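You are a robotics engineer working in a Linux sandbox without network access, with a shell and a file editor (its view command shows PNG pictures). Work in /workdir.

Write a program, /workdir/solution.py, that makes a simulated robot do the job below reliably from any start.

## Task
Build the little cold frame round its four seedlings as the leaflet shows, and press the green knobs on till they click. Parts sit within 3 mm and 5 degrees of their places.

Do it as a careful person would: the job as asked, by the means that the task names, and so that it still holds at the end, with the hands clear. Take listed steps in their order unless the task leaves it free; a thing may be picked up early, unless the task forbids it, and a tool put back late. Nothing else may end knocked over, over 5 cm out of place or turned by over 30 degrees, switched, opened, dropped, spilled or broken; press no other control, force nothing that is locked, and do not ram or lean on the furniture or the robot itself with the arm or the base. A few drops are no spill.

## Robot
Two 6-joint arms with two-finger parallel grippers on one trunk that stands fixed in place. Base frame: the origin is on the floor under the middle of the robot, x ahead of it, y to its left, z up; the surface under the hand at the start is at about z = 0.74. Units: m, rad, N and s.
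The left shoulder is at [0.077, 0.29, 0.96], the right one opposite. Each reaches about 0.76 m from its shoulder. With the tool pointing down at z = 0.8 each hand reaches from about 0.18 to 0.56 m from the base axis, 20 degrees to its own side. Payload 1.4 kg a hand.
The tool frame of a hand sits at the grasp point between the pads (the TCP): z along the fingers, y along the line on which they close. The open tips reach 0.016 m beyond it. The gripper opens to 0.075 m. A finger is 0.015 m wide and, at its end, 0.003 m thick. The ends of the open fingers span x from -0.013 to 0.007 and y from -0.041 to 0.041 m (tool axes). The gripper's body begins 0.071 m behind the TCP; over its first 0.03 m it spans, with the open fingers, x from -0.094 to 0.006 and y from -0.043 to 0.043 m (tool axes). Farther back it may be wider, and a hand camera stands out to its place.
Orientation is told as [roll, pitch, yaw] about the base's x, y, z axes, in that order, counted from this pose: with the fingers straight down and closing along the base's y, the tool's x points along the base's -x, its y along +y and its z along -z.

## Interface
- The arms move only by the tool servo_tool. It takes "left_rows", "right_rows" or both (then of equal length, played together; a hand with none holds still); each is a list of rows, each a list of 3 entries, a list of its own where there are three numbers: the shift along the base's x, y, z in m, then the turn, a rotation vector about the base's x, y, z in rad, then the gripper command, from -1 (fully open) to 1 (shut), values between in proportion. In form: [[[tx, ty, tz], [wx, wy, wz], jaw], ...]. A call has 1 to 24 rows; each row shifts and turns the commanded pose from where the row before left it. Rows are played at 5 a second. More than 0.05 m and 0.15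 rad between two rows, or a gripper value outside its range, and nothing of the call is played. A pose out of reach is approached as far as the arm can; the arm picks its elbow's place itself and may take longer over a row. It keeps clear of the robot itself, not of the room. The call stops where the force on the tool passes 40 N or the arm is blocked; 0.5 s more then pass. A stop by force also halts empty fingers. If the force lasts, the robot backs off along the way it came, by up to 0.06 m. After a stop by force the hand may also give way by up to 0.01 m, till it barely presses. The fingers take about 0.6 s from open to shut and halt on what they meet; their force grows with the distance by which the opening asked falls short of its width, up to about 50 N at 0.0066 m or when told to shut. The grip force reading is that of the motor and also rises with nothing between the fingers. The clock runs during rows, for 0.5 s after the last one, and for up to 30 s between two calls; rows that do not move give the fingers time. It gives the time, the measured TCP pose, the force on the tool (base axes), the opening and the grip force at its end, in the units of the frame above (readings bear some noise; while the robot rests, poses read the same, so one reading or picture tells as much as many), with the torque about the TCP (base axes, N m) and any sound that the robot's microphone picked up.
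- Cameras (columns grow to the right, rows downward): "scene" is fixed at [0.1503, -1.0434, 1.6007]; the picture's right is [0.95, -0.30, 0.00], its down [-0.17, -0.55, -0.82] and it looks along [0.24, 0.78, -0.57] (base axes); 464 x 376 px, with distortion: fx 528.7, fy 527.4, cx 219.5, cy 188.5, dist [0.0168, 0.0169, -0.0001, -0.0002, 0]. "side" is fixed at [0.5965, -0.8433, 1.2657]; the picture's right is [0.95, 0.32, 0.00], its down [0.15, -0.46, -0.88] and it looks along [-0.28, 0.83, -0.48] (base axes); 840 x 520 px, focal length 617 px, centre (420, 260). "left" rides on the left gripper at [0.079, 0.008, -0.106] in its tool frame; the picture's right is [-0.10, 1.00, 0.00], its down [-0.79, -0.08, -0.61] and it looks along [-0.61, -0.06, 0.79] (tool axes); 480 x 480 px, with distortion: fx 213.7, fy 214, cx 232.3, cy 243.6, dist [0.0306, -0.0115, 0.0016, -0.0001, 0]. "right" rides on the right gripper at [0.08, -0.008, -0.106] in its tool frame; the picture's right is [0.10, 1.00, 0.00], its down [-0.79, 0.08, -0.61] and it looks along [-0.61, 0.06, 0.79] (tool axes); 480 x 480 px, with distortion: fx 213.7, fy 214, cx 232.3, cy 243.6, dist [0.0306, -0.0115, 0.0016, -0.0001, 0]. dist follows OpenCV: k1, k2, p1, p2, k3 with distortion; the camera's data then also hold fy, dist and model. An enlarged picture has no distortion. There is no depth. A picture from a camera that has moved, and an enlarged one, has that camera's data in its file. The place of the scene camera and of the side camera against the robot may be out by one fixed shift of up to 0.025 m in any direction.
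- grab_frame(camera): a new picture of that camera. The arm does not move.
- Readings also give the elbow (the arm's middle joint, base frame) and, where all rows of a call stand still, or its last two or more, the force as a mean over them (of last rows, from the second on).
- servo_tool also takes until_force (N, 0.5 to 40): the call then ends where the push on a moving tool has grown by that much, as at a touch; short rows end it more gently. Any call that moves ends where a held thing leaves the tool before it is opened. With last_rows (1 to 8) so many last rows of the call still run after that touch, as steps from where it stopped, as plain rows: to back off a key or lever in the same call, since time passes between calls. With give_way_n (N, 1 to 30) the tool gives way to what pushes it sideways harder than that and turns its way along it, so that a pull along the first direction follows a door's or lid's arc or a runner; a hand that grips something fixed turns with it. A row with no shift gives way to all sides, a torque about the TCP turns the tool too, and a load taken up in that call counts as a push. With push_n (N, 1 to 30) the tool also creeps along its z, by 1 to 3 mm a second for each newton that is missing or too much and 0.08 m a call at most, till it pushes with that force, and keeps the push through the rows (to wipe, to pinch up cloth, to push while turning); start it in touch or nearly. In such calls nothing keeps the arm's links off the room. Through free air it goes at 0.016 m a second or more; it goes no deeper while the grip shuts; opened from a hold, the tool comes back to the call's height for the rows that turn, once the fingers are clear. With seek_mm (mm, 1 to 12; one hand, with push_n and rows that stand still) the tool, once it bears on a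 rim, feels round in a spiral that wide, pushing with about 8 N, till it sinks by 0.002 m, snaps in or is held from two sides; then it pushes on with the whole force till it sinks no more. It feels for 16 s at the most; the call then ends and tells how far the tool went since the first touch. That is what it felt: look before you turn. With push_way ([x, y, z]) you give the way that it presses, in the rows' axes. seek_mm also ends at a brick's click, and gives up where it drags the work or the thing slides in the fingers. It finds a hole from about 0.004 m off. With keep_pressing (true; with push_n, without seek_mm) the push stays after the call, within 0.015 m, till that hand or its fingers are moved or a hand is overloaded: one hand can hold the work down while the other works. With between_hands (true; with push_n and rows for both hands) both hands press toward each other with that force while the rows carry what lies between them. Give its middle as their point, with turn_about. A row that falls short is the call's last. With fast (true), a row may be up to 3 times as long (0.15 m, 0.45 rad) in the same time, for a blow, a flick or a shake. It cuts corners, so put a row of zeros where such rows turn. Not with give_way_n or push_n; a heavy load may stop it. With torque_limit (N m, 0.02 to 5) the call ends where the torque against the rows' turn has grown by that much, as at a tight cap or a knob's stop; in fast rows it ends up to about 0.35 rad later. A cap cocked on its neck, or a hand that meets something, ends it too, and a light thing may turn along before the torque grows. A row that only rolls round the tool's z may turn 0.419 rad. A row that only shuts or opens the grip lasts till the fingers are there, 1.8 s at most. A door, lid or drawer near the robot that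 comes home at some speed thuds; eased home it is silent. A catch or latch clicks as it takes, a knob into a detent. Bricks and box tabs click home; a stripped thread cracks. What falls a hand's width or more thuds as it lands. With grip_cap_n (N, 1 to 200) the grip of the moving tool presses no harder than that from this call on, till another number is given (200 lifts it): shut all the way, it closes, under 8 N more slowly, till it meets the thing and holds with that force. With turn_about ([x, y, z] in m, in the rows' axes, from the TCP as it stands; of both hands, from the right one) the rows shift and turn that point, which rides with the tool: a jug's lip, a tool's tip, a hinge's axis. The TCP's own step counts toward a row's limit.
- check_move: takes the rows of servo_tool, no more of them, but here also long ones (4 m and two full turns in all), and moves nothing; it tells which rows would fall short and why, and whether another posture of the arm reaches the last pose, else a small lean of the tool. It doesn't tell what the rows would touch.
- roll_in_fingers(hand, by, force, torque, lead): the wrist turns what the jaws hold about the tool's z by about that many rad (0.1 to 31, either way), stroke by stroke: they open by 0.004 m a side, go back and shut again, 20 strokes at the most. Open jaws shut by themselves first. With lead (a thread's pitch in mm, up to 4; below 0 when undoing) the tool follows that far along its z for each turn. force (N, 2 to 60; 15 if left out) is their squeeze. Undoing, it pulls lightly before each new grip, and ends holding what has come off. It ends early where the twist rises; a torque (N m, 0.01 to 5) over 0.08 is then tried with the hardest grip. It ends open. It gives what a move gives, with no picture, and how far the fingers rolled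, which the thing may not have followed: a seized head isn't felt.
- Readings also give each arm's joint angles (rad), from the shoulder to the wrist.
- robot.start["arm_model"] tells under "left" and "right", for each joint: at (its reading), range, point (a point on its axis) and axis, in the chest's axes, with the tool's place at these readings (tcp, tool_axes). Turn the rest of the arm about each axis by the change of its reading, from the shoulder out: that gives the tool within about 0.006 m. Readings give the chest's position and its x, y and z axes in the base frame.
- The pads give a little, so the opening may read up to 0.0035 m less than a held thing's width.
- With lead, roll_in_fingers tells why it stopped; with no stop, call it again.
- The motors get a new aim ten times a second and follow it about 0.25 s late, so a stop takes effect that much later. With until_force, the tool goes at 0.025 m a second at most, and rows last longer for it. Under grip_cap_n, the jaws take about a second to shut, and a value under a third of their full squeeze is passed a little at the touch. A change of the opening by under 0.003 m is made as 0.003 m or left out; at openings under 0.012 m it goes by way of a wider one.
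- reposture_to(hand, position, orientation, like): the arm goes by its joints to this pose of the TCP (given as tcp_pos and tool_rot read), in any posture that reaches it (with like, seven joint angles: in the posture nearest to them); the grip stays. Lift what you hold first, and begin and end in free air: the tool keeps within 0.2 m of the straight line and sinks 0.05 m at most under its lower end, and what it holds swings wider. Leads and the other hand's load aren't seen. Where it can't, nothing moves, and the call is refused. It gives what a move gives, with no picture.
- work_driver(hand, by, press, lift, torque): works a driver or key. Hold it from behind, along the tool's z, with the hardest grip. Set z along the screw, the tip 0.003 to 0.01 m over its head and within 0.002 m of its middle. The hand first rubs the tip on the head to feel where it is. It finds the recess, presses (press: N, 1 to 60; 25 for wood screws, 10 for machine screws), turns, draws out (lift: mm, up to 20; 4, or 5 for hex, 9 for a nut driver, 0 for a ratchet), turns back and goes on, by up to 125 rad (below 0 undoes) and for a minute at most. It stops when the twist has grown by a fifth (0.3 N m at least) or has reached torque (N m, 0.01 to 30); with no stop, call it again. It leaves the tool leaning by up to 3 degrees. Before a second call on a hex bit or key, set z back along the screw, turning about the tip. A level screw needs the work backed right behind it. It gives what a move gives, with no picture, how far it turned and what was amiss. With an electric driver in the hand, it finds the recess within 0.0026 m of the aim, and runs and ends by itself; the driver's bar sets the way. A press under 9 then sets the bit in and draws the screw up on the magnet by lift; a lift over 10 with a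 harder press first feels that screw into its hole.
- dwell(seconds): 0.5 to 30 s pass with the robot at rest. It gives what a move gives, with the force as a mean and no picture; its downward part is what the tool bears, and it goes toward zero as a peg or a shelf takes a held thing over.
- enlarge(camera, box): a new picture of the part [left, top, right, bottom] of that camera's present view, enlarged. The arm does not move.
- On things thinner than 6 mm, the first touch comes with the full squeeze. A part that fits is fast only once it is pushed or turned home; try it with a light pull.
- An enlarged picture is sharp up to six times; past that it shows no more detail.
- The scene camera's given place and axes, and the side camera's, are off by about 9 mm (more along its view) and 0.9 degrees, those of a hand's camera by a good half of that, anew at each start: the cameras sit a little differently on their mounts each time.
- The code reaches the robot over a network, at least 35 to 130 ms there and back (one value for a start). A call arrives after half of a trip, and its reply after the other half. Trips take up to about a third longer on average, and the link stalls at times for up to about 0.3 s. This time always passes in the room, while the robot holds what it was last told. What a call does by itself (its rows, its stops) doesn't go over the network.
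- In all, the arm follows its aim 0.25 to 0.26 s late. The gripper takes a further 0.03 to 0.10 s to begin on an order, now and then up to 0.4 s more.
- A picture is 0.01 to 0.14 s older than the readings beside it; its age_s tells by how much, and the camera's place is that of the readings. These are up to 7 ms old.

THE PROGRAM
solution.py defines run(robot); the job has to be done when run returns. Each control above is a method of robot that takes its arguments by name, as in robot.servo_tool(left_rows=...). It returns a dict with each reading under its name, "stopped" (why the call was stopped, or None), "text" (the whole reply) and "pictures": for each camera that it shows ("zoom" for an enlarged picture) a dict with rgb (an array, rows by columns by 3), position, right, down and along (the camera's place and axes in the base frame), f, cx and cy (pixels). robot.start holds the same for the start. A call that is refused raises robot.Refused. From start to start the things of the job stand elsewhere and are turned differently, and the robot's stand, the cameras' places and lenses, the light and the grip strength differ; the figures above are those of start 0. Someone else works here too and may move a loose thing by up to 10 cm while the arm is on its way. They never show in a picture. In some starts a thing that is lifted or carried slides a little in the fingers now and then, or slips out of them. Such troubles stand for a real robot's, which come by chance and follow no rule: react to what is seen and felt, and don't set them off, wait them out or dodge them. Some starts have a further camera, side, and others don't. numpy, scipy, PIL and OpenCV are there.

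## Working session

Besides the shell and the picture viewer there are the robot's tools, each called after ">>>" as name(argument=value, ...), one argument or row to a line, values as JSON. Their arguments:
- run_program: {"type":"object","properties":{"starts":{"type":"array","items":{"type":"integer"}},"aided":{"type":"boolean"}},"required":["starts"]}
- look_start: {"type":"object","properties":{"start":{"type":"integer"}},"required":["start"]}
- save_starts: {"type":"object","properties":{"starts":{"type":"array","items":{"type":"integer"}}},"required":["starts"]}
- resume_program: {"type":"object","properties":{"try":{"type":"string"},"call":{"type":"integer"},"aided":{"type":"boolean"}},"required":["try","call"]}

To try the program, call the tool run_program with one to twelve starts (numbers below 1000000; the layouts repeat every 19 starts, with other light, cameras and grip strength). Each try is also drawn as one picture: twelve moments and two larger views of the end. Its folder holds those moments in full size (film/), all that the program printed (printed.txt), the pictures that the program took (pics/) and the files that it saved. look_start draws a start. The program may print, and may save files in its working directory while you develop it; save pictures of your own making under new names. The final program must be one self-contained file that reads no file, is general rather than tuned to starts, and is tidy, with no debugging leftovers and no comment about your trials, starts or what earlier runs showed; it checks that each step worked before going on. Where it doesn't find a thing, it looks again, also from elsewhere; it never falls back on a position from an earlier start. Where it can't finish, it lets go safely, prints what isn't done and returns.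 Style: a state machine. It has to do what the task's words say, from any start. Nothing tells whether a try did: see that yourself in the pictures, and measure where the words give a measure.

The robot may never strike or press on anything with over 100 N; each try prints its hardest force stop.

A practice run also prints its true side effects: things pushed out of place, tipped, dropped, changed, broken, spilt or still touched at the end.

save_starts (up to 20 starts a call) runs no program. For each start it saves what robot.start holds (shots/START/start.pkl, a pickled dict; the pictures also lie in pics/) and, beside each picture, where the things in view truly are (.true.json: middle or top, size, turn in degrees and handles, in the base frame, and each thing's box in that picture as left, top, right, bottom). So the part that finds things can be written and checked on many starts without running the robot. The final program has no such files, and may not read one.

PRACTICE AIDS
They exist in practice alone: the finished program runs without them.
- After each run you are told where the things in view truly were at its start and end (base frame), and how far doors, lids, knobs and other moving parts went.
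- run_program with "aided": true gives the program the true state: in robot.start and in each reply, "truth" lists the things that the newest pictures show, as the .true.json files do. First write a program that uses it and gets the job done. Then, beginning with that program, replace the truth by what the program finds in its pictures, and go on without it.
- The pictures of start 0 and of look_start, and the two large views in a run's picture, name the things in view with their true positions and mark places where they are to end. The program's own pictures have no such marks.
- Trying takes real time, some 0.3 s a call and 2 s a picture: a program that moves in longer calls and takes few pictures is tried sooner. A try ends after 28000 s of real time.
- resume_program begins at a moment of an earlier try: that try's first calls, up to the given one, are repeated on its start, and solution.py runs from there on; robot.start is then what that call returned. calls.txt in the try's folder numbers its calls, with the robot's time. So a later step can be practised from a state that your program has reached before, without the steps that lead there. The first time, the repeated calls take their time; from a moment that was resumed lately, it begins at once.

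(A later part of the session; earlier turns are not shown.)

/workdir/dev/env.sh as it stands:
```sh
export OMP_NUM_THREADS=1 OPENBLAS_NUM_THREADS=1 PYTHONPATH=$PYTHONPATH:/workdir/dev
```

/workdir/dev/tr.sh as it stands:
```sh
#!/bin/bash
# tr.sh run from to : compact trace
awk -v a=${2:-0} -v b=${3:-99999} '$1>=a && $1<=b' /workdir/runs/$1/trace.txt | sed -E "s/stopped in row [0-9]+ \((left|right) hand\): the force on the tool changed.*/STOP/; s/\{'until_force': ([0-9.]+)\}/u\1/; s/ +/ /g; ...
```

>>> run_program(
  starts=[208,209,210,211,212,213,214,215,216,222,241,260],
)

```text
start 208: the program ran to its end; ended at 1089 s after 883 calls; force stops 0; side effects: none; picture: runs/074_start208/film.png
truly, at the start (base frame, m): frame base middle [0.443, 0.17, 0.751], turned -75.0 degrees; potted seedling middle [0.689, -0.199, 0.776], turned -45.0 degrees; potted seedling middle [0.427, -0.125, 0.776], turned -27.0 degrees; potted seedling middle [0.561, -0.296, 0.776], turned -134.0 degrees; potted seedling middle [0.339, -0.232, 0.776], turned 58.0 degrees; corner post middle [0.534, -0.02, 0.814], turned 175.0 degrees; corner post middle [0.529, -0.076, 0.814], turned 85.0 degrees; corner post middle [0.524, -0.132, 0.814], turned 175.0 degrees; corner post middle [0.52, -0.187, 0.814], turned 85.0 degrees; short pane middle [0.466, 0.423, 0.791], turned -83.0 degrees; short pane middle [0.505, 0.428, 0.791], turned -83.0 degrees; long pane middle [0.545, 0.432, 0.791], turned -83.0 degrees; long pane middle [0.585, 0.437, 0.791], turned -83.0 degrees; top frame middle [0.33, 0.438, 0.748], turned -91.0 degrees; frame lid middle [0.453, -0.293, 0.755], turned 1.0 degrees; frame lid middle [0.312, -0.101, 0.755], turned -158.0 degrees
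truly, at the end (base frame, m): frame base middle [0.444, 0.17, 0.751], turned -75.0 degrees; potted seedling middle [0.483, 0.138, 0.788], turned 12.0 degrees; potted seedling middle [0.405, 0.203, 0.788], turned 78.0 degrees; potted seedling middle [0.424, 0.122, 0.788], turned -89.0 degrees; potted seedling middle [0.463, 0.218, 0.788], turned 132.0 degrees; corner post middle [0.53, 0.094, 0.814], turned 105.0 degrees; corner post middle [0.404, 0.062, 0.814], turned 14.0 degrees; corner post middle [0.357, 0.245, 0.814], turned -75.0 degrees; corner post middle [0.483, 0.278, 0.814], turned -166.0 degrees; short pane middle [0.467, 0.078, 0.807], turned -166.0 degrees; short pane middle [0.42, 0.262, 0.807], turned -165.0 degrees; long pane middle [0.38, 0.153, 0.807], turned 104.0 degrees; long pane middle [0.506, 0.186, 0.807], turned 105.0 degrees; top frame middle [0.444, 0.17, 0.862], turned -76.0 degrees; frame lid middle [0.455, 0.126, 0.88], turned 104.0 degrees; frame lid middle [0.434, 0.212, 0.88], turned -76.0 degrees
720 grasp Setback: the knob is not where it should be.
Done: all parts are in their places, and each knob has clicked.
done {'pot': 4, 'post': 4, 'short pane': 2, 'long pane': 2, 'frame': 1, 'knob': 4, 'lid': 2} cpu 141 mem 651

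start 209: the program ran to its end; ended at 1385 s after 1062 calls; force stops 0; side effects: none; picture: runs/074_start209/film.png
truly, at the start (base frame, m): frame base middle [0.434, 0.069, 0.751], turned -81.0 degrees; potted seedling middle [0.565, -0.408, 0.776], turned 4.0 degrees; potted seedling middle [0.555, -0.266, 0.776], turned 143.0 degrees; potted seedling middle [0.723, -0.251, 0.776], turned -22.0 degrees; potted seedling middle [0.365, -0.383, 0.776], turned 34.0 degrees; corner post middle [0.425, -0.125, 0.814], turned -166.0 degrees; corner post middle [0.438, -0.179, 0.814], turned 104.0 degrees; corner post middle [0.452, -0.234, 0.814], turned -166.0 degrees; corner post middle [0.466, -0.288, 0.814], turned 104.0 degrees; short pane middle [0.516, 0.361, 0.791], turned -91.0 degrees; short pane middle [0.556, 0.36, 0.791], turned -91.0 degrees; long pane middle [0.596, 0.36, 0.791], turned -91.0 degrees; long pane middle [0.636, 0.359, 0.791], turned -91.0 degrees; top frame middle [0.354, 0.36, 0.748], turned -88.0 degrees; frame lid middle [0.301, -0.135, 0.755], turned -85.0 degrees; frame lid middle [0.317, -0.232, 0.755], turned -85.0 degrees
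truly, at the end (base frame, m): frame base middle [0.434, 0.069, 0.751], turned -81.0 degrees; potted seedling middle [0.411, 0.021, 0.788], turned 28.0 degrees; potted seedling middle [0.458, 0.116, 0.788], turned -154.0 degrees; potted seedling middle [0.47, 0.033, 0.788], turned 72.0 degrees; potted seedling middle [0.399, 0.106, 0.788], turned 43.0 degrees; corner post middle [0.483, 0.173, 0.814], turned -169.0 degrees; corner post middle [0.386, -0.035, 0.814], turned 10.0 degrees; corner post middle [0.355, 0.152, 0.814], turned -81.0 degrees; corner post middle [0.514, -0.015, 0.814], turned 99.0 degrees; short pane middle [0.45, -0.026, 0.807], turned -171.0 degrees; short pane middle [0.419, 0.163, 0.807], turned -171.0 degrees; long pane middle [0.556, 0.356, 0.791], turned -115.0 degrees; long pane middle [0.525, 0.229, 0.753], turned 161.0 degrees; top frame middle [0.354, 0.36, 0.748], turned -88.0 degrees; frame lid middle [0.301, -0.135, 0.755], turned -85.0 degrees; frame lid middle [0.317, -0.232, 0.755], turned -85.0 degrees
118 carry Setback: the right arm was stopped on its way: stopped in row 8 (right hand): the held thing left the tool; the commanded pose is now the measured one.
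225 carry Setback: the right arm was stopped on its way: stopped in row 8 (right hand): the held thing left the tool; the commanded pose is now the measured one.
578 carry Setback: the left arm was stopped on its way: stopped in row 17 (left hand): the held thing left the tool; the commanded pose is now the measured one.
621 survey Setback: a long pane is not to be found.
661 survey Setback: a long pane is not to be found.
701 survey Setback: a long pane is not to be found.
741 survey Setback: a long pane is not to be found.
781 survey Setback: a long pane is not to be found.
821 survey Setback: a long pane is not to be found.
861 survey Setback: a long pane is not to be found.
901 survey Setback: a long pane is not to be found.
941 survey Setback: a long pane is not to be found.
981 survey Setback: a long pane is not to be found.
1021 survey Setback: a long pane is not to be found.
1061 survey Setback: a long pane is not to be found.
Stopped after too many setbacks.
Not done: 2 x long pane, 1 x frame, 4 x knob, 2 x lid.
done {'pot': 4, 'post': 4, 'short pane': 2, 'long pane': 0, 'frame': 0, 'knob': 0, 'lid': 0} cpu 168 mem 521

start 210: the program ran to its end; ended at 1172 s after 983 calls; force stops 0; side effects: none; picture: runs/074_start210/film.png
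truly, at the start (base frame, m): frame base middle [0.456, 0.121, 0.751], turned -91.0 degrees; potted seedling middle [0.489, -0.288, 0.776], turned -95.0 degrees; potted seedling middle [0.687, -0.217, 0.776], turned -49.0 degrees; potted seedling middle [0.296, -0.261, 0.776], turned -7.0 degrees; potted seedling middle [0.393, -0.256, 0.776], turned -18.0 degrees; corner post middle [0.512, -0.052, 0.814], turned -173.0 degrees; corner post middle [0.519, -0.107, 0.814], turned 97.0 degrees; corner post middle [0.526, -0.163, 0.814], turned -173.0 degrees; corner post middle [0.532, -0.218, 0.814], turned 97.0 degrees; short pane middle [0.473, 0.392, 0.791], turned -98.0 degrees; short pane middle [0.512, 0.386, 0.791], turned -98.0 degrees; long pane middle [0.552, 0.381, 0.791], turned -98.0 degrees; long pane middle [0.592, 0.375, 0.791], turned -98.0 degrees; top frame middle [0.329, 0.396, 0.748], turned -80.0 degrees; frame lid middle [0.34, -0.062, 0.755], turned -86.0 degrees; frame lid middle [0.28, -0.159, 0.755], turned 92.0 degrees
truly, at the end (base frame, m): frame base middle [0.456, 0.121, 0.751], turned -91.0 degrees; potted seedling middle [0.487, 0.079, 0.788], turned -50.0 degrees; potted seedling middle [0.428, 0.164, 0.788], turned -95.0 degrees; potted seedling middle [0.488, 0.163, 0.788], turned 38.0 degrees; potted seedling middle [0.426, 0.08, 0.788], turned -33.0 degrees; corner post middle [0.523, 0.215, 0.814], turned 179.0 degrees; corner post middle [0.39, 0.027, 0.814], turned -1.0 degrees; corner post middle [0.392, 0.217, 0.814], turned -91.0 degrees; corner post middle [0.52, 0.025, 0.814], turned 89.0 degrees; short pane middle [0.455, 0.026, 0.807], turned 179.0 degrees; short pane middle [0.458, 0.216, 0.807], turned 179.0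 degrees; long pane middle [0.391, 0.121, 0.807], turned 89.0 degrees; long pane middle [0.521, 0.12, 0.807], turned 89.0 degrees; top frame middle [0.456, 0.121, 0.862], turned -91.0 degrees; frame lid middle [0.456, 0.166, 0.88], turned -91.0 degrees; frame lid middle [0.455, 0.076, 0.88], turned 89.0 degrees
610 grasp Setback: the left hand does not get round the long pane.
Done: all parts are in their places, and each knob has clicked.
done {'pot': 4, 'post': 4, 'short pane': 2, 'long pane': 2, 'frame': 1, 'knob': 4, 'lid': 2} cpu 143 mem 446

start 211: the program ran to its end; ended at 1584 s after 1168 calls; force stops 0; side effects: none; picture: runs/074_start211/film.png
truly, at the start (base frame, m): frame base middle [0.355, 0.015, 0.751], turned -91.0 degrees; potted seedling middle [0.616, -0.165, 0.776], turned 34.0 degrees; potted seedling middle [0.415, -0.152, 0.776], turned 13.0 degrees; potted seedling middle [0.361, -0.423, 0.776], turned 114.0 degrees; potted seedling middle [0.385, -0.286, 0.776], turned -63.0 degrees; corner post middle [0.496, -0.118, 0.814], turned 179.0 degrees; corner post middle [0.495, -0.174, 0.814], turned 89.0 degrees; corner post middle [0.494, -0.23, 0.814], turned 179.0 degrees; corner post middle [0.494, -0.286, 0.814], turned 89.0 degrees; short pane middle [0.426, 0.301, 0.791], turned -73.0 degrees; short pane middle [0.465, 0.312, 0.791], turned -73.0 degrees; long pane middle [0.503, 0.324, 0.791], turned -73.0 degrees; long pane middle [0.541, 0.335, 0.791], turned -73.0 degrees; top frame middle [0.275, 0.298, 0.748], turned -89.0 degrees; frame lid middle [0.277, -0.185, 0.755], turned -91.0 degrees; frame lid middle [0.283, -0.312, 0.755], turned -97.0 degrees
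truly, at the end (base frame, m): frame base middle [0.355, 0.015, 0.751], turned -91.0 degrees; potted seedling middle [0.385, -0.027, 0.788], turned 64.0 degrees; potted seedling middle [0.323, -0.026, 0.788], turned 73.0 degrees; potted seedling middle [0.326, 0.058, 0.788], turned -127.0 degrees; potted seedling middle [0.385, 0.057, 0.788], turned -109.0 degrees; corner post middle [0.421, 0.109, 0.814], turned 179.0 degrees; corner post middle [0.288, -0.08, 0.814], turned -1.0 degrees; corner post middle [0.291, 0.11, 0.814], turned -91.0 degrees; corner post middle [0.418, -0.082, 0.814], turned 89.0 degrees; short pane middle [0.354, -0.081, 0.807], turned -1.0 degrees; short pane middle [0.356, 0.109, 0.807], turned -1.0 degrees; long pane middle [0.419, 0.013, 0.807], turned -91.0 degrees; long pane middle [0.29, 0.015, 0.807], turned -91.0 degrees; top frame middle [0.355, 0.015, 0.862], turned -91.0 degrees; frame lid middle [0.277, -0.185, 0.755], turned -91.0 degrees; frame lid middle [0.283, -0.312, 0.755], turned -97.0 degrees
70 grasp Setback: the knob is not where it should be.
702 choose Setback: no grasp gets a knob to its place.
735 choose Setback: no grasp gets a knob to its place.
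771 choose Setback: no grasp gets a knob to its place.
807 choose Setback: no grasp gets a knob to its place.
843 choose Setback: no grasp gets a knob to its place.
879 choose Setback: no grasp gets a knob to its place.
915 choose Setback: no grasp gets a knob to its place.
951 choose Setback: no grasp gets a knob to its place.
987 choose Setback: no grasp gets a knob to its place.
1023 choose Setback: no grasp gets a knob to its place.
1059 choose Setback: no grasp gets a knob to its place.
1095 choose Setback: no grasp gets a knob to its place.
1131 choose Setback: no grasp gets a knob to its place.
1167 choose Setback: no grasp gets a knob to its place.
Stopped after too many setbacks.
Not done: 1 x knob, 2 x lid.
done {'pot': 4, 'post': 4, 'short pane': 2, 'long pane': 2, 'frame': 1, 'knob': 3, 'lid': 0} cpu 289 mem 482

start 212: the program ran to its end; ended at 1092 s after 841 calls; force stops 0; side effects: none; picture: runs/074_start212/film.png
truly, at the start (base frame, m): frame base middle [0.429, 0.229, 0.751], turned 87.0 degrees; potted seedling middle [0.393, -0.159, 0.776], turned 50.0 degrees; potted seedling middle [0.294, -0.194, 0.776], turned -172.0 degrees; potted seedling middle [0.263, 0.199, 0.776], turned 179.0 degrees; potted seedling middle [0.41, -0.248, 0.776], turned 82.0 degrees; corner post middle [0.521, 0.061, 0.814], turned -178.0 degrees; corner post middle [0.522, 0.005, 0.814], turned 92.0 degrees; corner post middle [0.524, -0.051, 0.814], turned -178.0 degrees; corner post middle [0.526, -0.107, 0.814], turned 92.0 degrees; short pane middle [0.449, 0.51, 0.791], turned -79.0 degrees; short pane middle [0.488, 0.518, 0.791], turned -79.0 degrees; long pane middle [0.527, 0.526, 0.791], turned -79.0 degrees; long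 pane middle [0.566, 0.533, 0.791], turned -79.0 degrees; top frame middle [0.317, 0.506, 0.748], turned -91.0 degrees; frame lid middle [0.272, 0.036, 0.755], turned -87.0 degrees; frame lid middle [0.338, -0.065, 0.755], turned -95.0 degrees
truly, at the end (base frame, m): frame base middle [0.429, 0.229, 0.751], turned 87.0 degrees; potted seedling middle [0.456, 0.185, 0.788], turned 87.0 degrees; potted seedling middle [0.46, 0.269, 0.788], turned -116.0 degrees; potted seedling middle [0.402, 0.273, 0.788], turned -81.0 degrees; potted seedling middle [0.397, 0.19, 0.788], turned 168.0 degrees; corner post middle [0.369, 0.327, 0.814], turned -93.0 degrees; corner post middle [0.499, 0.32, 0.814], turned 177.0 degrees; corner post middle [0.488, 0.13, 0.814], turned 85.0 degrees; corner post middle [0.359, 0.137, 0.814], turned -2.0 degrees; short pane middle [0.424, 0.134, 0.807], turned 177.0 degrees; short pane middle [0.435, 0.323, 0.807], turned 177.0 degrees; long pane middle [0.494, 0.226, 0.807], turned 87.0 degrees; long pane middle [0.364, 0.233, 0.807], turned 87.0 degrees; top frame middle [0.429, 0.229, 0.862], turned -93.0 degrees; frame lid middle [0.426, 0.184, 0.88], turned -93.0 degrees; frame lid middle [0.432, 0.273, 0.88], turned -93.0 degrees
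Done: all parts are in their places, and each knob has clicked.
done {'pot': 4, 'post': 4, 'short pane': 2, 'long pane': 2, 'frame': 1, 'knob': 4, 'lid': 2} cpu 150 mem 471

start 213: the program ran to its end; ended at 1225 s after 1013 calls; force stops 0; side effects: none; picture: runs/074_start213/film.png
truly, at the start (base frame, m): frame base middle [0.495, -0.064, 0.751], turned 170.0 degrees; potted seedling middle [0.29, -0.175, 0.776], turned 77.0 degrees; potted seedling middle [0.412, -0.44, 0.776], turned 84.0 degrees; potted seedling middle [0.589, -0.512, 0.776], turned 102.0 degrees; potted seedling middle [0.471, -0.286, 0.776], turned -92.0 degrees; corner post middle [0.54, -0.211, 0.814], turned 180.0 degrees; corner post middle [0.54, -0.267, 0.814], turned 90.0 degrees; corner post middle [0.54, -0.323, 0.814], turned 180.0 degrees; corner post middle [0.54, -0.379, 0.814], turned 90.0 degrees; short pane middle [0.492, 0.261, 0.791], turned -87.0 degrees; short pane middle [0.532, 0.263, 0.791], turned -87.0 degrees; long pane middle [0.572, 0.265, 0.791], turned -87.0 degrees; long pane middle [0.612, 0.267, 0.791], turned -87.0 degrees; top frame middle [0.374, 0.246, 0.748], turned -89.0 degrees; frame lid middle [0.363, -0.278, 0.755], turned -64.0 degrees; frame lid middle [0.315, -0.446, 0.755], turned -8.0 degrees
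truly, at the end (base frame, m): frame base middle [0.46, -0.056, 0.751], turned 170.0 degrees; potted seedling middle [0.507, -0.033, 0.788], turned -43.0 degrees; potted seedling middle [0.424, -0.02, 0.788], turned 134.0 degrees; potted seedling middle [0.413, -0.077, 0.788], turned 168.0 degrees; potted seedling middle [0.497, -0.093, 0.788], turned -72.0 degrees; corner post middle [0.565, -0.01, 0.814], turned 169.0 degrees; corner post middle [0.355, -0.103, 0.814], turned -11.0 degrees; corner post middle [0.378, 0.025, 0.814], turned -102.0 degrees; corner post middle [0.542, -0.137, 0.814], turned 80.0 degrees; short pane middle [0.553, -0.073, 0.807], turned -100.0 degrees; short pane middle [0.366, -0.039, 0.807], turned -101.0 degrees; long pane middle [0.448, -0.12, 0.807], turned -11.0 degrees; long pane middle [0.472, 0.007, 0.807], turned -10.0 degrees; top frame middle [0.46, -0.056, 0.862], turned 169.0 degrees; frame lid middle [0.416, -0.047, 0.88], turned -10.0 degrees; frame lid middle [0.504, -0.064, 0.88], turned -11.0 degrees
132 insert Setback: the pot is not where it should be.
144 verify Setback: the pot is not where it should be.
268 choose Setback: no grasp gets a pot to its place.
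Done: all parts are in their places, and each knob has clicked.
done {'pot': 4, 'post': 4, 'short pane': 2, 'long pane': 2, 'frame': 1, 'knob': 4, 'lid': 2} cpu 199 mem 561

start 214: the program ran to its end; ended at 1066 s after 961 calls; force stops 0; side effects: none; picture: runs/074_start214/film.png
truly, at the start (base frame, m): frame base middle [0.44, -0.03, 0.751], turned -90.0 degrees; potted seedling middle [0.284, -0.124, 0.776], turned -68.0 degrees; potted seedling middle [0.322, -0.463, 0.776], turned 125.0 degrees; potted seedling middle [0.575, -0.082, 0.776], turned -176.0 degrees; potted seedling middle [0.563, -0.484, 0.776], turned 11.0 degrees; corner post middle [0.549, -0.187, 0.814], turned 177.0 degrees; corner post middle [0.546, -0.243, 0.814], turned 87.0 degrees; corner post middle [0.543, -0.299, 0.814], turned 177.0 degrees; corner post middle [0.54, -0.355, 0.814], turned 87.0 degrees; short pane middle [0.491, 0.2, 0.791], turned -54.0 degrees; short pane middle [0.523, 0.223, 0.791], turned -54.0 degrees; long pane middle [0.555, 0.247, 0.791], turned -54.0 degrees; long pane middle [0.588, 0.27, 0.791], turned -54.0 degrees; top frame middle [0.325, 0.225, 0.748], turned -90.0 degrees; frame lid middle [0.314, -0.225, 0.755], turned -119.0 degrees; frame lid middle [0.441, -0.247, 0.755], turned 173.0 degrees
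truly, at the end (base frame, m): frame base middle [0.44, -0.03, 0.751], turned -90.0 degrees; potted seedling middle [0.47, -0.073, 0.788], turned -143.0 degrees; potted seedling middle [0.469, 0.011, 0.788], turned 141.0 degrees; potted seedling middle [0.411, 0.013, 0.788], turned -177.0 degrees; potted seedling middle [0.41, -0.07, 0.788], turned 56.0 degrees; corner post middle [0.375, 0.065, 0.814], turned -89.0 degrees; corner post middle [0.375, -0.125, 0.814], turned -1.0 degrees; corner post middle [0.505, 0.065, 0.814], turned 180.0 degrees; corner post middle [0.505, -0.125, 0.814], turned 90.0 degrees; short pane middle [0.441, -0.126, 0.807], turned 0.0 degrees; short pane middle [0.441, 0.065, 0.807], turned 0.0 degrees; long pane middle [0.505, -0.031, 0.807], turned -90.0 degrees; long pane middle [0.375, -0.03, 0.807], turned -90.0 degrees; top frame middle [0.44, -0.03, 0.862], turned -90.0 degrees; frame lid middle [0.439, 0.015, 0.88], turned -90.0 degrees; frame lid middle [0.439, -0.074, 0.88], turned -90.0 degrees
Done: all parts are in their places, and each knob has clicked.
done {'pot': 4, 'post': 4, 'short pane': 2, 'long pane': 2, 'frame': 1, 'knob': 4, 'lid': 2} cpu 169 mem 384

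start 215: the program ran to its end; ended at 1051 s after 816 calls; force stops 0; side effects: none; picture: runs/074_start215/film.png
truly, at the start (base frame, m): frame base middle [0.388, -0.001, 0.751], turned 0.0 degrees; potted seedling middle [0.213, -0.123, 0.776], turned -90.0 degrees; potted seedling middle [0.268, -0.198, 0.776], turned -28.0 degrees; potted seedling middle [0.337, -0.159, 0.776], turned 89.0 degrees; potted seedling middle [0.377, -0.404, 0.776], turned -131.0 degrees; corner post middle [0.502, -0.158, 0.814], turned -167.0 degrees; corner post middle [0.514, -0.213, 0.814], turned 103.0 degrees; corner post middle [0.527, -0.267, 0.814], turned -167.0 degrees; corner post middle [0.539, -0.322, 0.814], turned 103.0 degrees; short pane middle [0.436, 0.29, 0.791], turned -101.0 degrees; short pane middle [0.476, 0.283, 0.791], turned -101.0 degrees; long pane middle [0.515, 0.275, 0.791], turned -101.0 degrees; long pane middle [0.554, 0.268, 0.791], turned -101.0 degrees; top frame middle [0.275, 0.28, 0.748], turned -90.0 degrees; frame lid middle [0.226, -0.394, 0.755], turned -163.0 degrees; frame lid middle [0.386, -0.261, 0.755], turned -67.0 degrees
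truly, at the end (base frame, m): frame base middle [0.388, -0.001, 0.751], turned 0.0 degrees; potted seedling middle [0.43, 0.031, 0.788], turned 120.0 degrees; potted seedling middle [0.429, -0.03, 0.788], turned -73.0 degrees; potted seedling middle [0.346, 0.028, 0.788], turned 44.0 degrees; potted seedling middle [0.346, -0.031, 0.788], turned -12.0 degrees; corner post middle [0.293, 0.064, 0.814], turned -90.0 degrees; corner post middle [0.482, 0.065, 0.814], turned -180.0 degrees; corner post middle [0.293, -0.066, 0.814], turned -1.0 degrees; corner post middle [0.483, -0.065, 0.814], turned 90.0 degrees; short pane middle [0.483, 0.0, 0.807], turned 90.0 degrees; short pane middle [0.293, 0.0, 0.807], turned 90.0 degrees; long pane middle [0.388, -0.066, 0.807], turned -180.0 degrees; long pane middle [0.388, 0.064, 0.807], turned -180.0 degrees; top frame middle [0.387, -0.001, 0.862], turned -180.0 degrees; frame lid middle [0.433, -0.001, 0.88], turned 0.0 degrees; frame lid middle [0.343, -0.001, 0.88], turned 0.0 degrees
Done: all parts are in their places, and each knob has clicked.
done {'pot': 4, 'post': 4, 'short pane': 2, 'long pane': 2, 'frame': 1, 'knob': 4, 'lid': 2} cpu 161 mem 481

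start 216: the program ran to its end; ended at 979 s after 854 calls; force stops 0; side effects: none; picture: runs/074_start216/film.png
truly, at the start (base frame, m): frame base middle [0.357, 0.051, 0.751], turned -84.0 degrees; potted seedling middle [0.224, -0.137, 0.776], turned 93.0 degrees; potted seedling middle [0.662, -0.294, 0.776], turned -33.0 degrees; potted seedling middle [0.393, -0.26, 0.776], turned -38.0 degrees; potted seedling middle [0.35, -0.405, 0.776], turned 34.0 degrees; corner post middle [0.502, -0.137, 0.814], turned 177.0 degrees; corner post middle [0.499, -0.193, 0.814], turned 87.0 degrees; corner post middle [0.496, -0.249, 0.814], turned 177.0 degrees; corner post middle [0.494, -0.305, 0.814], turned 87.0 degrees; short pane middle [0.434, 0.313, 0.791], turned -95.0 degrees; short pane middle [0.474, 0.31, 0.791], turned -95.0 degrees; long pane middle [0.514, 0.306, 0.791], turned -95.0 degrees; long pane middle [0.554, 0.303, 0.791], turned -95.0 degrees; top frame middle [0.298, 0.351, 0.748], turned -96.0 degrees; frame lid middle [0.363, -0.15, 0.755], turned -53.0 degrees; frame lid middle [0.261, -0.294, 0.755], turned -109.0 degrees
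truly, at the end (base frame, m): frame base middle [0.357, 0.051, 0.751], turned -84.0 degrees; potted seedling middle [0.383, 0.095, 0.788], turned 156.0 degrees; potted seedling middle [0.323, 0.091, 0.788], turned 21.0 degrees; potted seedling middle [0.332, 0.007, 0.788], turned -92.0 degrees; potted seedling middle [0.391, 0.011, 0.788], turned 26.0 degrees; corner post middle [0.432, -0.037, 0.814], turned 95.0 degrees; corner post middle [0.302, -0.051, 0.814], turned 6.0 degrees; corner post middle [0.283, 0.139, 0.814], turned -84.0 degrees; corner post middle [0.412, 0.152, 0.814], turned -174.0 degrees; short pane middle [0.368, -0.044, 0.807], turned -174.0 degrees; short pane middle [0.348, 0.145, 0.807], turned -174.0 degrees; long pane middle [0.422, 0.058, 0.807], turned 96.0 degrees; long pane middle [0.292, 0.045, 0.807], turned 96.0 degrees; top frame middle [0.357, 0.051, 0.862], turned -84.0 degrees; frame lid middle [0.361, 0.005, 0.88], turned -84.0 degrees; frame lid middle [0.352, 0.095, 0.88], turned -84.0 degrees
Done: all parts are in their places, and each knob has clicked.
done {'pot': 4, 'post': 4, 'short pane': 2, 'long pane': 2, 'frame': 1, 'knob': 4, 'lid': 2} cpu 164 mem 313

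start 222: the program ran to its end; ended at 1231 s after 1156 calls; force stops 1, the hardest at 42 N; side effects: none; picture: runs/074_start222/film.png
truly, at the start (base frame, m): frame base middle [0.49, 0.07, 0.751], turned -90.0 degrees; potted seedling middle [0.643, 0.119, 0.776], turned -116.0 degrees; potted seedling middle [0.513, -0.332, 0.776], turned 133.0 degrees; potted seedling middle [0.5, -0.095, 0.776], turned 61.0 degrees; potted seedling middle [0.412, -0.395, 0.776], turned 104.0 degrees; corner post middle [0.599, -0.12, 0.814], turned -175.0 degrees; corner post middle [0.604, -0.176, 0.814], turned 95.0 degrees; corner post middle [0.609, -0.232, 0.814], turned -175.0 degrees; corner post middle [0.614, -0.288, 0.814], turned 95.0 degrees; short pane middle [0.544, 0.353, 0.791], turned -82.0 degrees; short pane middle [0.584, 0.359, 0.791], turned -82.0 degrees; long pane middle [0.623, 0.364, 0.791], turned -82.0 degrees; long pane middle [0.663, 0.37, 0.791], turned -82.0 degrees; top frame middle [0.409, 0.366, 0.748], turned -91.0 degrees; frame lid middle [0.359, -0.125, 0.755], turned -82.0 degrees; frame lid middle [0.383, -0.25, 0.755], turned -142.0 degrees
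truly, at the end (base frame, m): frame base middle [0.46, 0.06, 0.751], turned -90.0 degrees; potted seedling middle [0.489, 0.017, 0.788], turned 169.0 degrees; potted seedling middle [0.428, 0.017, 0.788], turned 163.0 degrees; potted seedling middle [0.491, 0.103, 0.788], turned 1.0 degrees; potted seedling middle [0.431, 0.103, 0.788], turned 119.0 degrees; corner post middle [0.525, 0.156, 0.814], turned 180.0 degrees; corner post middle [0.395, -0.034, 0.814], turned 0.0 degrees; corner post middle [0.395, 0.156, 0.814], turned -90.0 degrees; corner post middle [0.525, -0.034, 0.814], turned 90.0 degrees; short pane middle [0.461, 0.155, 0.807], turned 0.0 degrees; short pane middle [0.459, -0.035, 0.807], turned 0.0 degrees; long pane middle [0.395, 0.062, 0.807], turned -90.0 degrees; long pane middle [0.525, 0.061, 0.807], turned -90.0 degrees; top frame middle [0.46, 0.061, 0.862], turned -90.0 degrees; frame lid middle [0.46, 0.104, 0.88], turned -90.0 degrees; frame lid middle [0.46, 0.017, 0.88], turned -90.0 degrees
Not done: a knob may be loose.
done {'pot': 4, 'post': 4, 'short pane': 2, 'long pane': 2, 'frame': 1, 'knob': 4, 'lid': 2} cpu 155 mem 558

start 241: the program ran to its end; ended at 1628 s after 1301 calls; force stops 0; side effects: frame knob on the floor; picture: runs/074_start241/film.png
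truly, at the start (base frame, m): frame base middle [0.49, 0.07, 0.751], turned -90.0 degrees; potted seedling middle [0.643, 0.119, 0.776], turned -116.0 degrees; potted seedling middle [0.513, -0.332, 0.776], turned 133.0 degrees; potted seedling middle [0.5, -0.095, 0.776], turned 61.0 degrees; potted seedling middle [0.412, -0.395, 0.776], turned 104.0 degrees; corner post middle [0.599, -0.12, 0.814], turned -175.0 degrees; corner post middle [0.604, -0.176, 0.814], turned 95.0 degrees; corner post middle [0.609, -0.232, 0.814], turned -175.0 degrees; corner post middle [0.614, -0.288, 0.814], turned 95.0 degrees; short pane middle [0.544, 0.353, 0.791], turned -82.0 degrees; short pane middle [0.584, 0.359, 0.791], turned -82.0 degrees; long pane middle [0.623, 0.364, 0.791], turned -82.0 degrees; long pane middle [0.663, 0.37, 0.791], turned -82.0 degrees; top frame middle [0.409, 0.366, 0.748], turned -91.0 degrees; frame lid middle [0.359, -0.125, 0.755], turned -82.0 degrees; frame lid middle [0.383, -0.25, 0.755], turned -142.0 degrees
truly, at the end (base frame, m): frame base middle [0.449, 0.066, 0.751], turned -66.0 degrees; potted seedling middle [0.459, 0.116, 0.788], turned 149.0 degrees; potted seedling middle [0.439, 0.016, 0.788], turned 157.0 degrees; potted seedling middle [0.405, 0.092, 0.788], turned 100.0 degrees; potted seedling middle [0.494, 0.041, 0.788], turned 114.0 degrees; corner post middle [0.47, 0.179, 0.814], turned -156.0 degrees; corner post middle [0.429, -0.047, 0.814], turned 24.0 degrees; corner post middle [0.351, 0.126, 0.814], turned -65.0 degrees; corner post middle [0.547, 0.006, 0.814], turned 113.0 degrees; short pane middle [0.488, -0.02, 0.807], turned 24.0 degrees; short pane middle [0.411, 0.153, 0.807], turned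 24.0 degrees; long pane middle [0.509, 0.093, 0.807], turned -66.0 degrees; long pane middle [0.39, 0.039, 0.807], turned -66.0 degrees; top frame middle [0.45, 0.066, 0.862], turned -66.0 degrees; frame lid middle [0.359, -0.125, 0.755], turned -82.0 degrees; frame lid middle [0.383, -0.25, 0.755], turned -142.0 degrees
881 carry Setback: the left arm was stopped on its way: stopped in row 4 (left hand): the held thing left the tool; the commanded pose is now the measured one.
911 survey Setback: a knob is not to be found.
941 survey Setback: a knob is not to be found.
971 survey Setback: a knob is not to be found.
1001 survey Setback: a knob is not to be found.
1031 survey Setback: a knob is not to be found.
1061 survey Setback: a knob is not to be found.
1091 survey Setback: a knob is not to be found.
1121 survey Setback: a knob is not to be found.
1151 survey Setback: a knob is not to be found.
1181 survey Setback: a knob is not to be found.
1211 survey Setback: a knob is not to be found.
1241 survey Setback: a knob is not to be found.
1271 survey Setback: a knob is not to be found.
1301 survey Setback: a knob is not to be found.
Stopped after too many setbacks.
Not done: 1 x knob, 2 x lid.
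done {'pot': 4, 'post': 4, 'short pane': 2, 'long pane': 2, 'frame': 1, 'knob': 3, 'lid': 0} cpu 210 mem 776

start 260: the program ran to its end; ended at 1108 s after 995 calls; force stops 0; side effects: none; picture: runs/074_start260/film.png
truly, at the start (base frame, m): frame base middle [0.49, 0.07, 0.751], turned -90.0 degrees; potted seedling middle [0.643, 0.119, 0.776], turned -116.0 degrees; potted seedling middle [0.513, -0.332, 0.776], turned 133.0 degrees; potted seedling middle [0.5, -0.095, 0.776], turned 61.0 degrees; potted seedling middle [0.412, -0.395, 0.776], turned 104.0 degrees; corner post middle [0.599, -0.12, 0.814], turned -175.0 degrees; corner post middle [0.604, -0.176, 0.814], turned 95.0 degrees; corner post middle [0.609, -0.232, 0.814], turned -175.0 degrees; corner post middle [0.614, -0.288, 0.814], turned 95.0 degrees; short pane middle [0.544, 0.353, 0.791], turned -82.0 degrees; short pane middle [0.584, 0.359, 0.791], turned -82.0 degrees; long pane middle [0.623, 0.364, 0.791], turned -82.0 degrees; long pane middle [0.663, 0.37, 0.791], turned -82.0 degrees; top frame middle [0.409, 0.366, 0.748], turned -91.0 degrees; frame lid middle [0.359, -0.125, 0.755], turned -82.0 degrees; frame lid middle [0.383, -0.25, 0.755], turned -142.0 degrees
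truly, at the end (base frame, m): frame base middle [0.453, 0.06, 0.751], turned -67.0 degrees; potted seedling middle [0.465, 0.11, 0.788], turned 147.0 degrees; potted seedling middle [0.442, 0.009, 0.788], turned 156.0 degrees; potted seedling middle [0.411, 0.088, 0.788], turned 99.0 degrees; potted seedling middle [0.498, 0.034, 0.788], turned -158.0 degrees; corner post middle [0.477, 0.173, 0.814], turned -157.0 degrees; corner post middle [0.43, -0.053, 0.814], turned 23.0 degrees; corner post middle [0.356, 0.122, 0.814], turned -67.0 degrees; corner post middle [0.55, -0.002, 0.814], turned 113.0 degrees; short pane middle [0.491, -0.028, 0.807], turned 23.0 degrees; short pane middle [0.417, 0.148, 0.807], turned 23.0 degrees; long pane middle [0.513, 0.085, 0.807], turned -67.0 degrees; long pane middle [0.394, 0.034, 0.807], turned -67.0 degrees; top frame middle [0.453, 0.06, 0.862], turned -67.0 degrees; frame lid middle [0.436, 0.1, 0.88], turned -68.0 degrees; frame lid middle [0.471, 0.019, 0.88], turned -67.0 degrees
Done: all parts are in their places, and each knob has clicked.
done {'pot': 4, 'post': 4, 'short pane': 2, 'long pane': 2, 'frame': 1, 'knob': 4, 'lid': 2} cpu 158 mem 821
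```

```bash
cd /workdir/dev; . ./env.sh; rm -rf ../runs/072*/fits; for s in 208 212 214 215 216 260; do rm -rf ../runs/074_start$s/{pics,fits,film}; done; rm -rf ../runs/074*/pics; W=130 bash tr.sh 074_start211 60 130 | grep -v -e rows -e " fit " -e " off "| head -40; W=130 bash tr.sh 074_start211 560 740 | grep -e "STATE grasp" -e TROUBLE -e seek; cat top.py
```

```text
62 STATE choose mem 237
62 STATE grasp left knob [224.48 28.28 740. ] to [510. 60. 740.] tilt 20
64 JUMP 15 sight knob [0.63] 14.1/0.0 [220.42 43.52 739.91] [-0. 0. 1.]
70 TROUBLE the knob is not where it should be
70 STATE recover
73 STATE choose mem 253
73 STATE survey
97 JUMP 18 find_again base [0.65] 0.5/0.2 [353.47 12.96 762. ] [0. 0. 1.]
97 JUMP 19 find_again post rack [0.7] 1.7/0.8 [ 493.99 -204. 739.27] [0. 0. 1.]
97 JUMP 20 find_again pane rack [0.7] 2.4/0.1 [482.24 314.72 739.57] [0. 0. 1.]
101 green [210. 80. 750.] 1.50
105 green [215. 85. 760.] 4.91
105 JUMP 33 examine knob [0.84] 38.4/1.1 [211.83 80.4 737.83] [-0.01 -0.02 1. ]
105 seek knob True [211.82 80.39 740. ] lean 0 False
105 STATE choose mem 323
105 STATE grasp left knob [231.35 -99.02 740. ] to [510. 60. 740.] tilt 20
114 STATE carry
116 STATE insert
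123 STATE release
125 STATE verify
126 STATE choose mem 323
126 STATE grasp left knob [444.61 172.53 740. ] to [570. 150. 740.] tilt 20
578 STATE grasp left knob [510.63 59.64 738.76] to [285. -82. 870.] tilt 20
618 STATE grasp left knob [531.89 111.51 740. ] to [420. 106. 870.] tilt 20
650 STATE grasp left knob [570.52 149.91 739.07] to [290. 109. 870.] tilt 20
702 TROUBLE no grasp gets a knob to its place
735 seek knob True [211.65 79.61 740. ] lean 0 False
735 TROUBLE no grasp gets a knob to its place
from util import *
def top(j,extra=(),S=900):
    im=np.full((int(.7*S),int(1.1*S),3),235,np.uint8)
    px=lambda p:np.c_[(0.58-p[:,1])*S,(0.82-p[:,0])*S].astype(np.int32)
    col={'knob':(0,170,0),'pot':(200,90,40),'lid':(60,60,200),'leaflet':(190,190,190),'stand':(90,90,90)}
    for t in [STAND]+j.things+list(extra):
        for s in t.shape.solids:
            cv2.polylines(im,[cv2.convexHull(px(carry(t.pose,s)))],True,col.get(t.kind,(140,100,60) if t.kind not in('finger','palm','link') else (220,0,220)),1,cv2.LINE_AA)
    for x in np.arange(.2,.81,.1): cv2.putText(im,'%.1f'%x,(2,int((.82-x)*S)+4),0,.4,(0,0,0))
    for y in np.arange(-.5,.51,.1): cv2.putText(im,'%.1f'%y,(int((.58-y)*S)-10,12),0,.4,(0,0,0))
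    return im
if __name__=='__main__':
    ims=[top(load(f'/workdir/runs/{a.split(":")[0]}/snaps/{a.split(":")[1]}.pkl')[2],S=700) for a in sys.argv[1:]]
    ims+=[0*ims[0]]*(len(ims)%2)
    cv2.imwrite('/workdir/view/a.png',np.vstack([np.hstack(ims[k:k+2]) for k in range(0,len(ims),2)])[...,::-1])
```

```bash
cd /workdir/dev; W=130 bash tr.sh 074_start222 800 1200 | grep -e "STATE grasp" -e "STATE press" -e TROUBLE -e heard -e "40 N" -e stopped
```

```text
802 STATE grasp left knob [330.01 215.73 740. ] to [394. 158. 871.] tilt 0
826 STATE press
830 l 3 rows {} at [392.7, 151.1, 891.3] F [1.5, 0.0, 20.0] w 20.1 g 57.4 [('heard', 'snap')]
836 STATE grasp right knob [ 450.31 -120.12 739.36] to [521. -32. 871.] tilt 30
925 STATE press
930 r 4 rows {} at [521.3, -39.1, 884.2] F [-2.4, -2.6, 22.1] w 20.1 g 56.8 [('heard', 'snap')]
936 STATE grasp right knob [ 502.14 -186.56 740. ] to [394. -32. 871.] tilt 20
960 STATE press
978 STATE grasp right knob [393.69 -33.01 871.34] to [393. -33. 871.] tilt 20
987 STATE press
1003 STATE grasp left knob [394.17 -31.2 870.51] to [393. -32. 871.] tilt 20
1016 STATE press
1032 STATE grasp right knob [393.21 -32.6 870.32] to [392. -32. 871.] tilt 30
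1041 STATE press
1050 r 3 rows {} at [397.6, -34.8, 887.2] F [-5.1, -4.6, 14.6] w 20.1 g 56.6 stopped in row 3 (right hand): the force on the tool 
1054 STATE grasp left knob [573.13 250.98 740. ] to [525. 157. 871.] tilt 20
1076 STATE press
1081 l 3 rows {} at [522.5, 152.6, 892.8] F [-1.7, 1.4, 21.7] w 20.1 g 57.6 ['stops so far: 1, the hardest at 42 N', ('heard', 'sn
1087 STATE grasp left lid [ 359.37 -122.5 740. ] to [459. 107. 865.] tilt 20
1119 STATE grasp right lid [ 384.19 -248.53 740. ] to [458. 18. 865.] tilt 30
```

```bash
cd /workdir; ls; ls src dev; wc -l src/*.py; du -sh /workdir; cat dev/env.sh
```

```text
dev
pics
runs
shots
solution.py
src
src_058
src_062
src_065
src_071
start0
view
dev:
a3.py
al.py
al2.py
al3.py
al4.py
build.py
catch.py
cb.py
e1.py
ed.py
env.sh
fv.py
fz.py
k1.py
lint.py
lo.py
mem.py
mont.py
pm.py
pv.py
rm.py
sh.py
sp.py
suffix.py
t1.py
t2.py
top.py
tq.sh
tr.sh
truth.py
util.py
win.py
zv.py

src:
a_geometry.py
b_shapes.py
c_vision.py
d_arm.py
e_bench.py
f_plan.py
g_job.py
   102 src/a_geometry.py
   312 src/b_shapes.py
   295 src/c_vision.py
   335 src/d_arm.py
   398 src/e_bench.py
   425 src/f_plan.py
   575 src/g_job.py
  2442 total
5.5G	/workdir
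export OMP_NUM_THREADS=1 OPENBLAS_NUM_THREADS=1 PYTHONPATH=$PYTHONPATH:/workdir/dev
```

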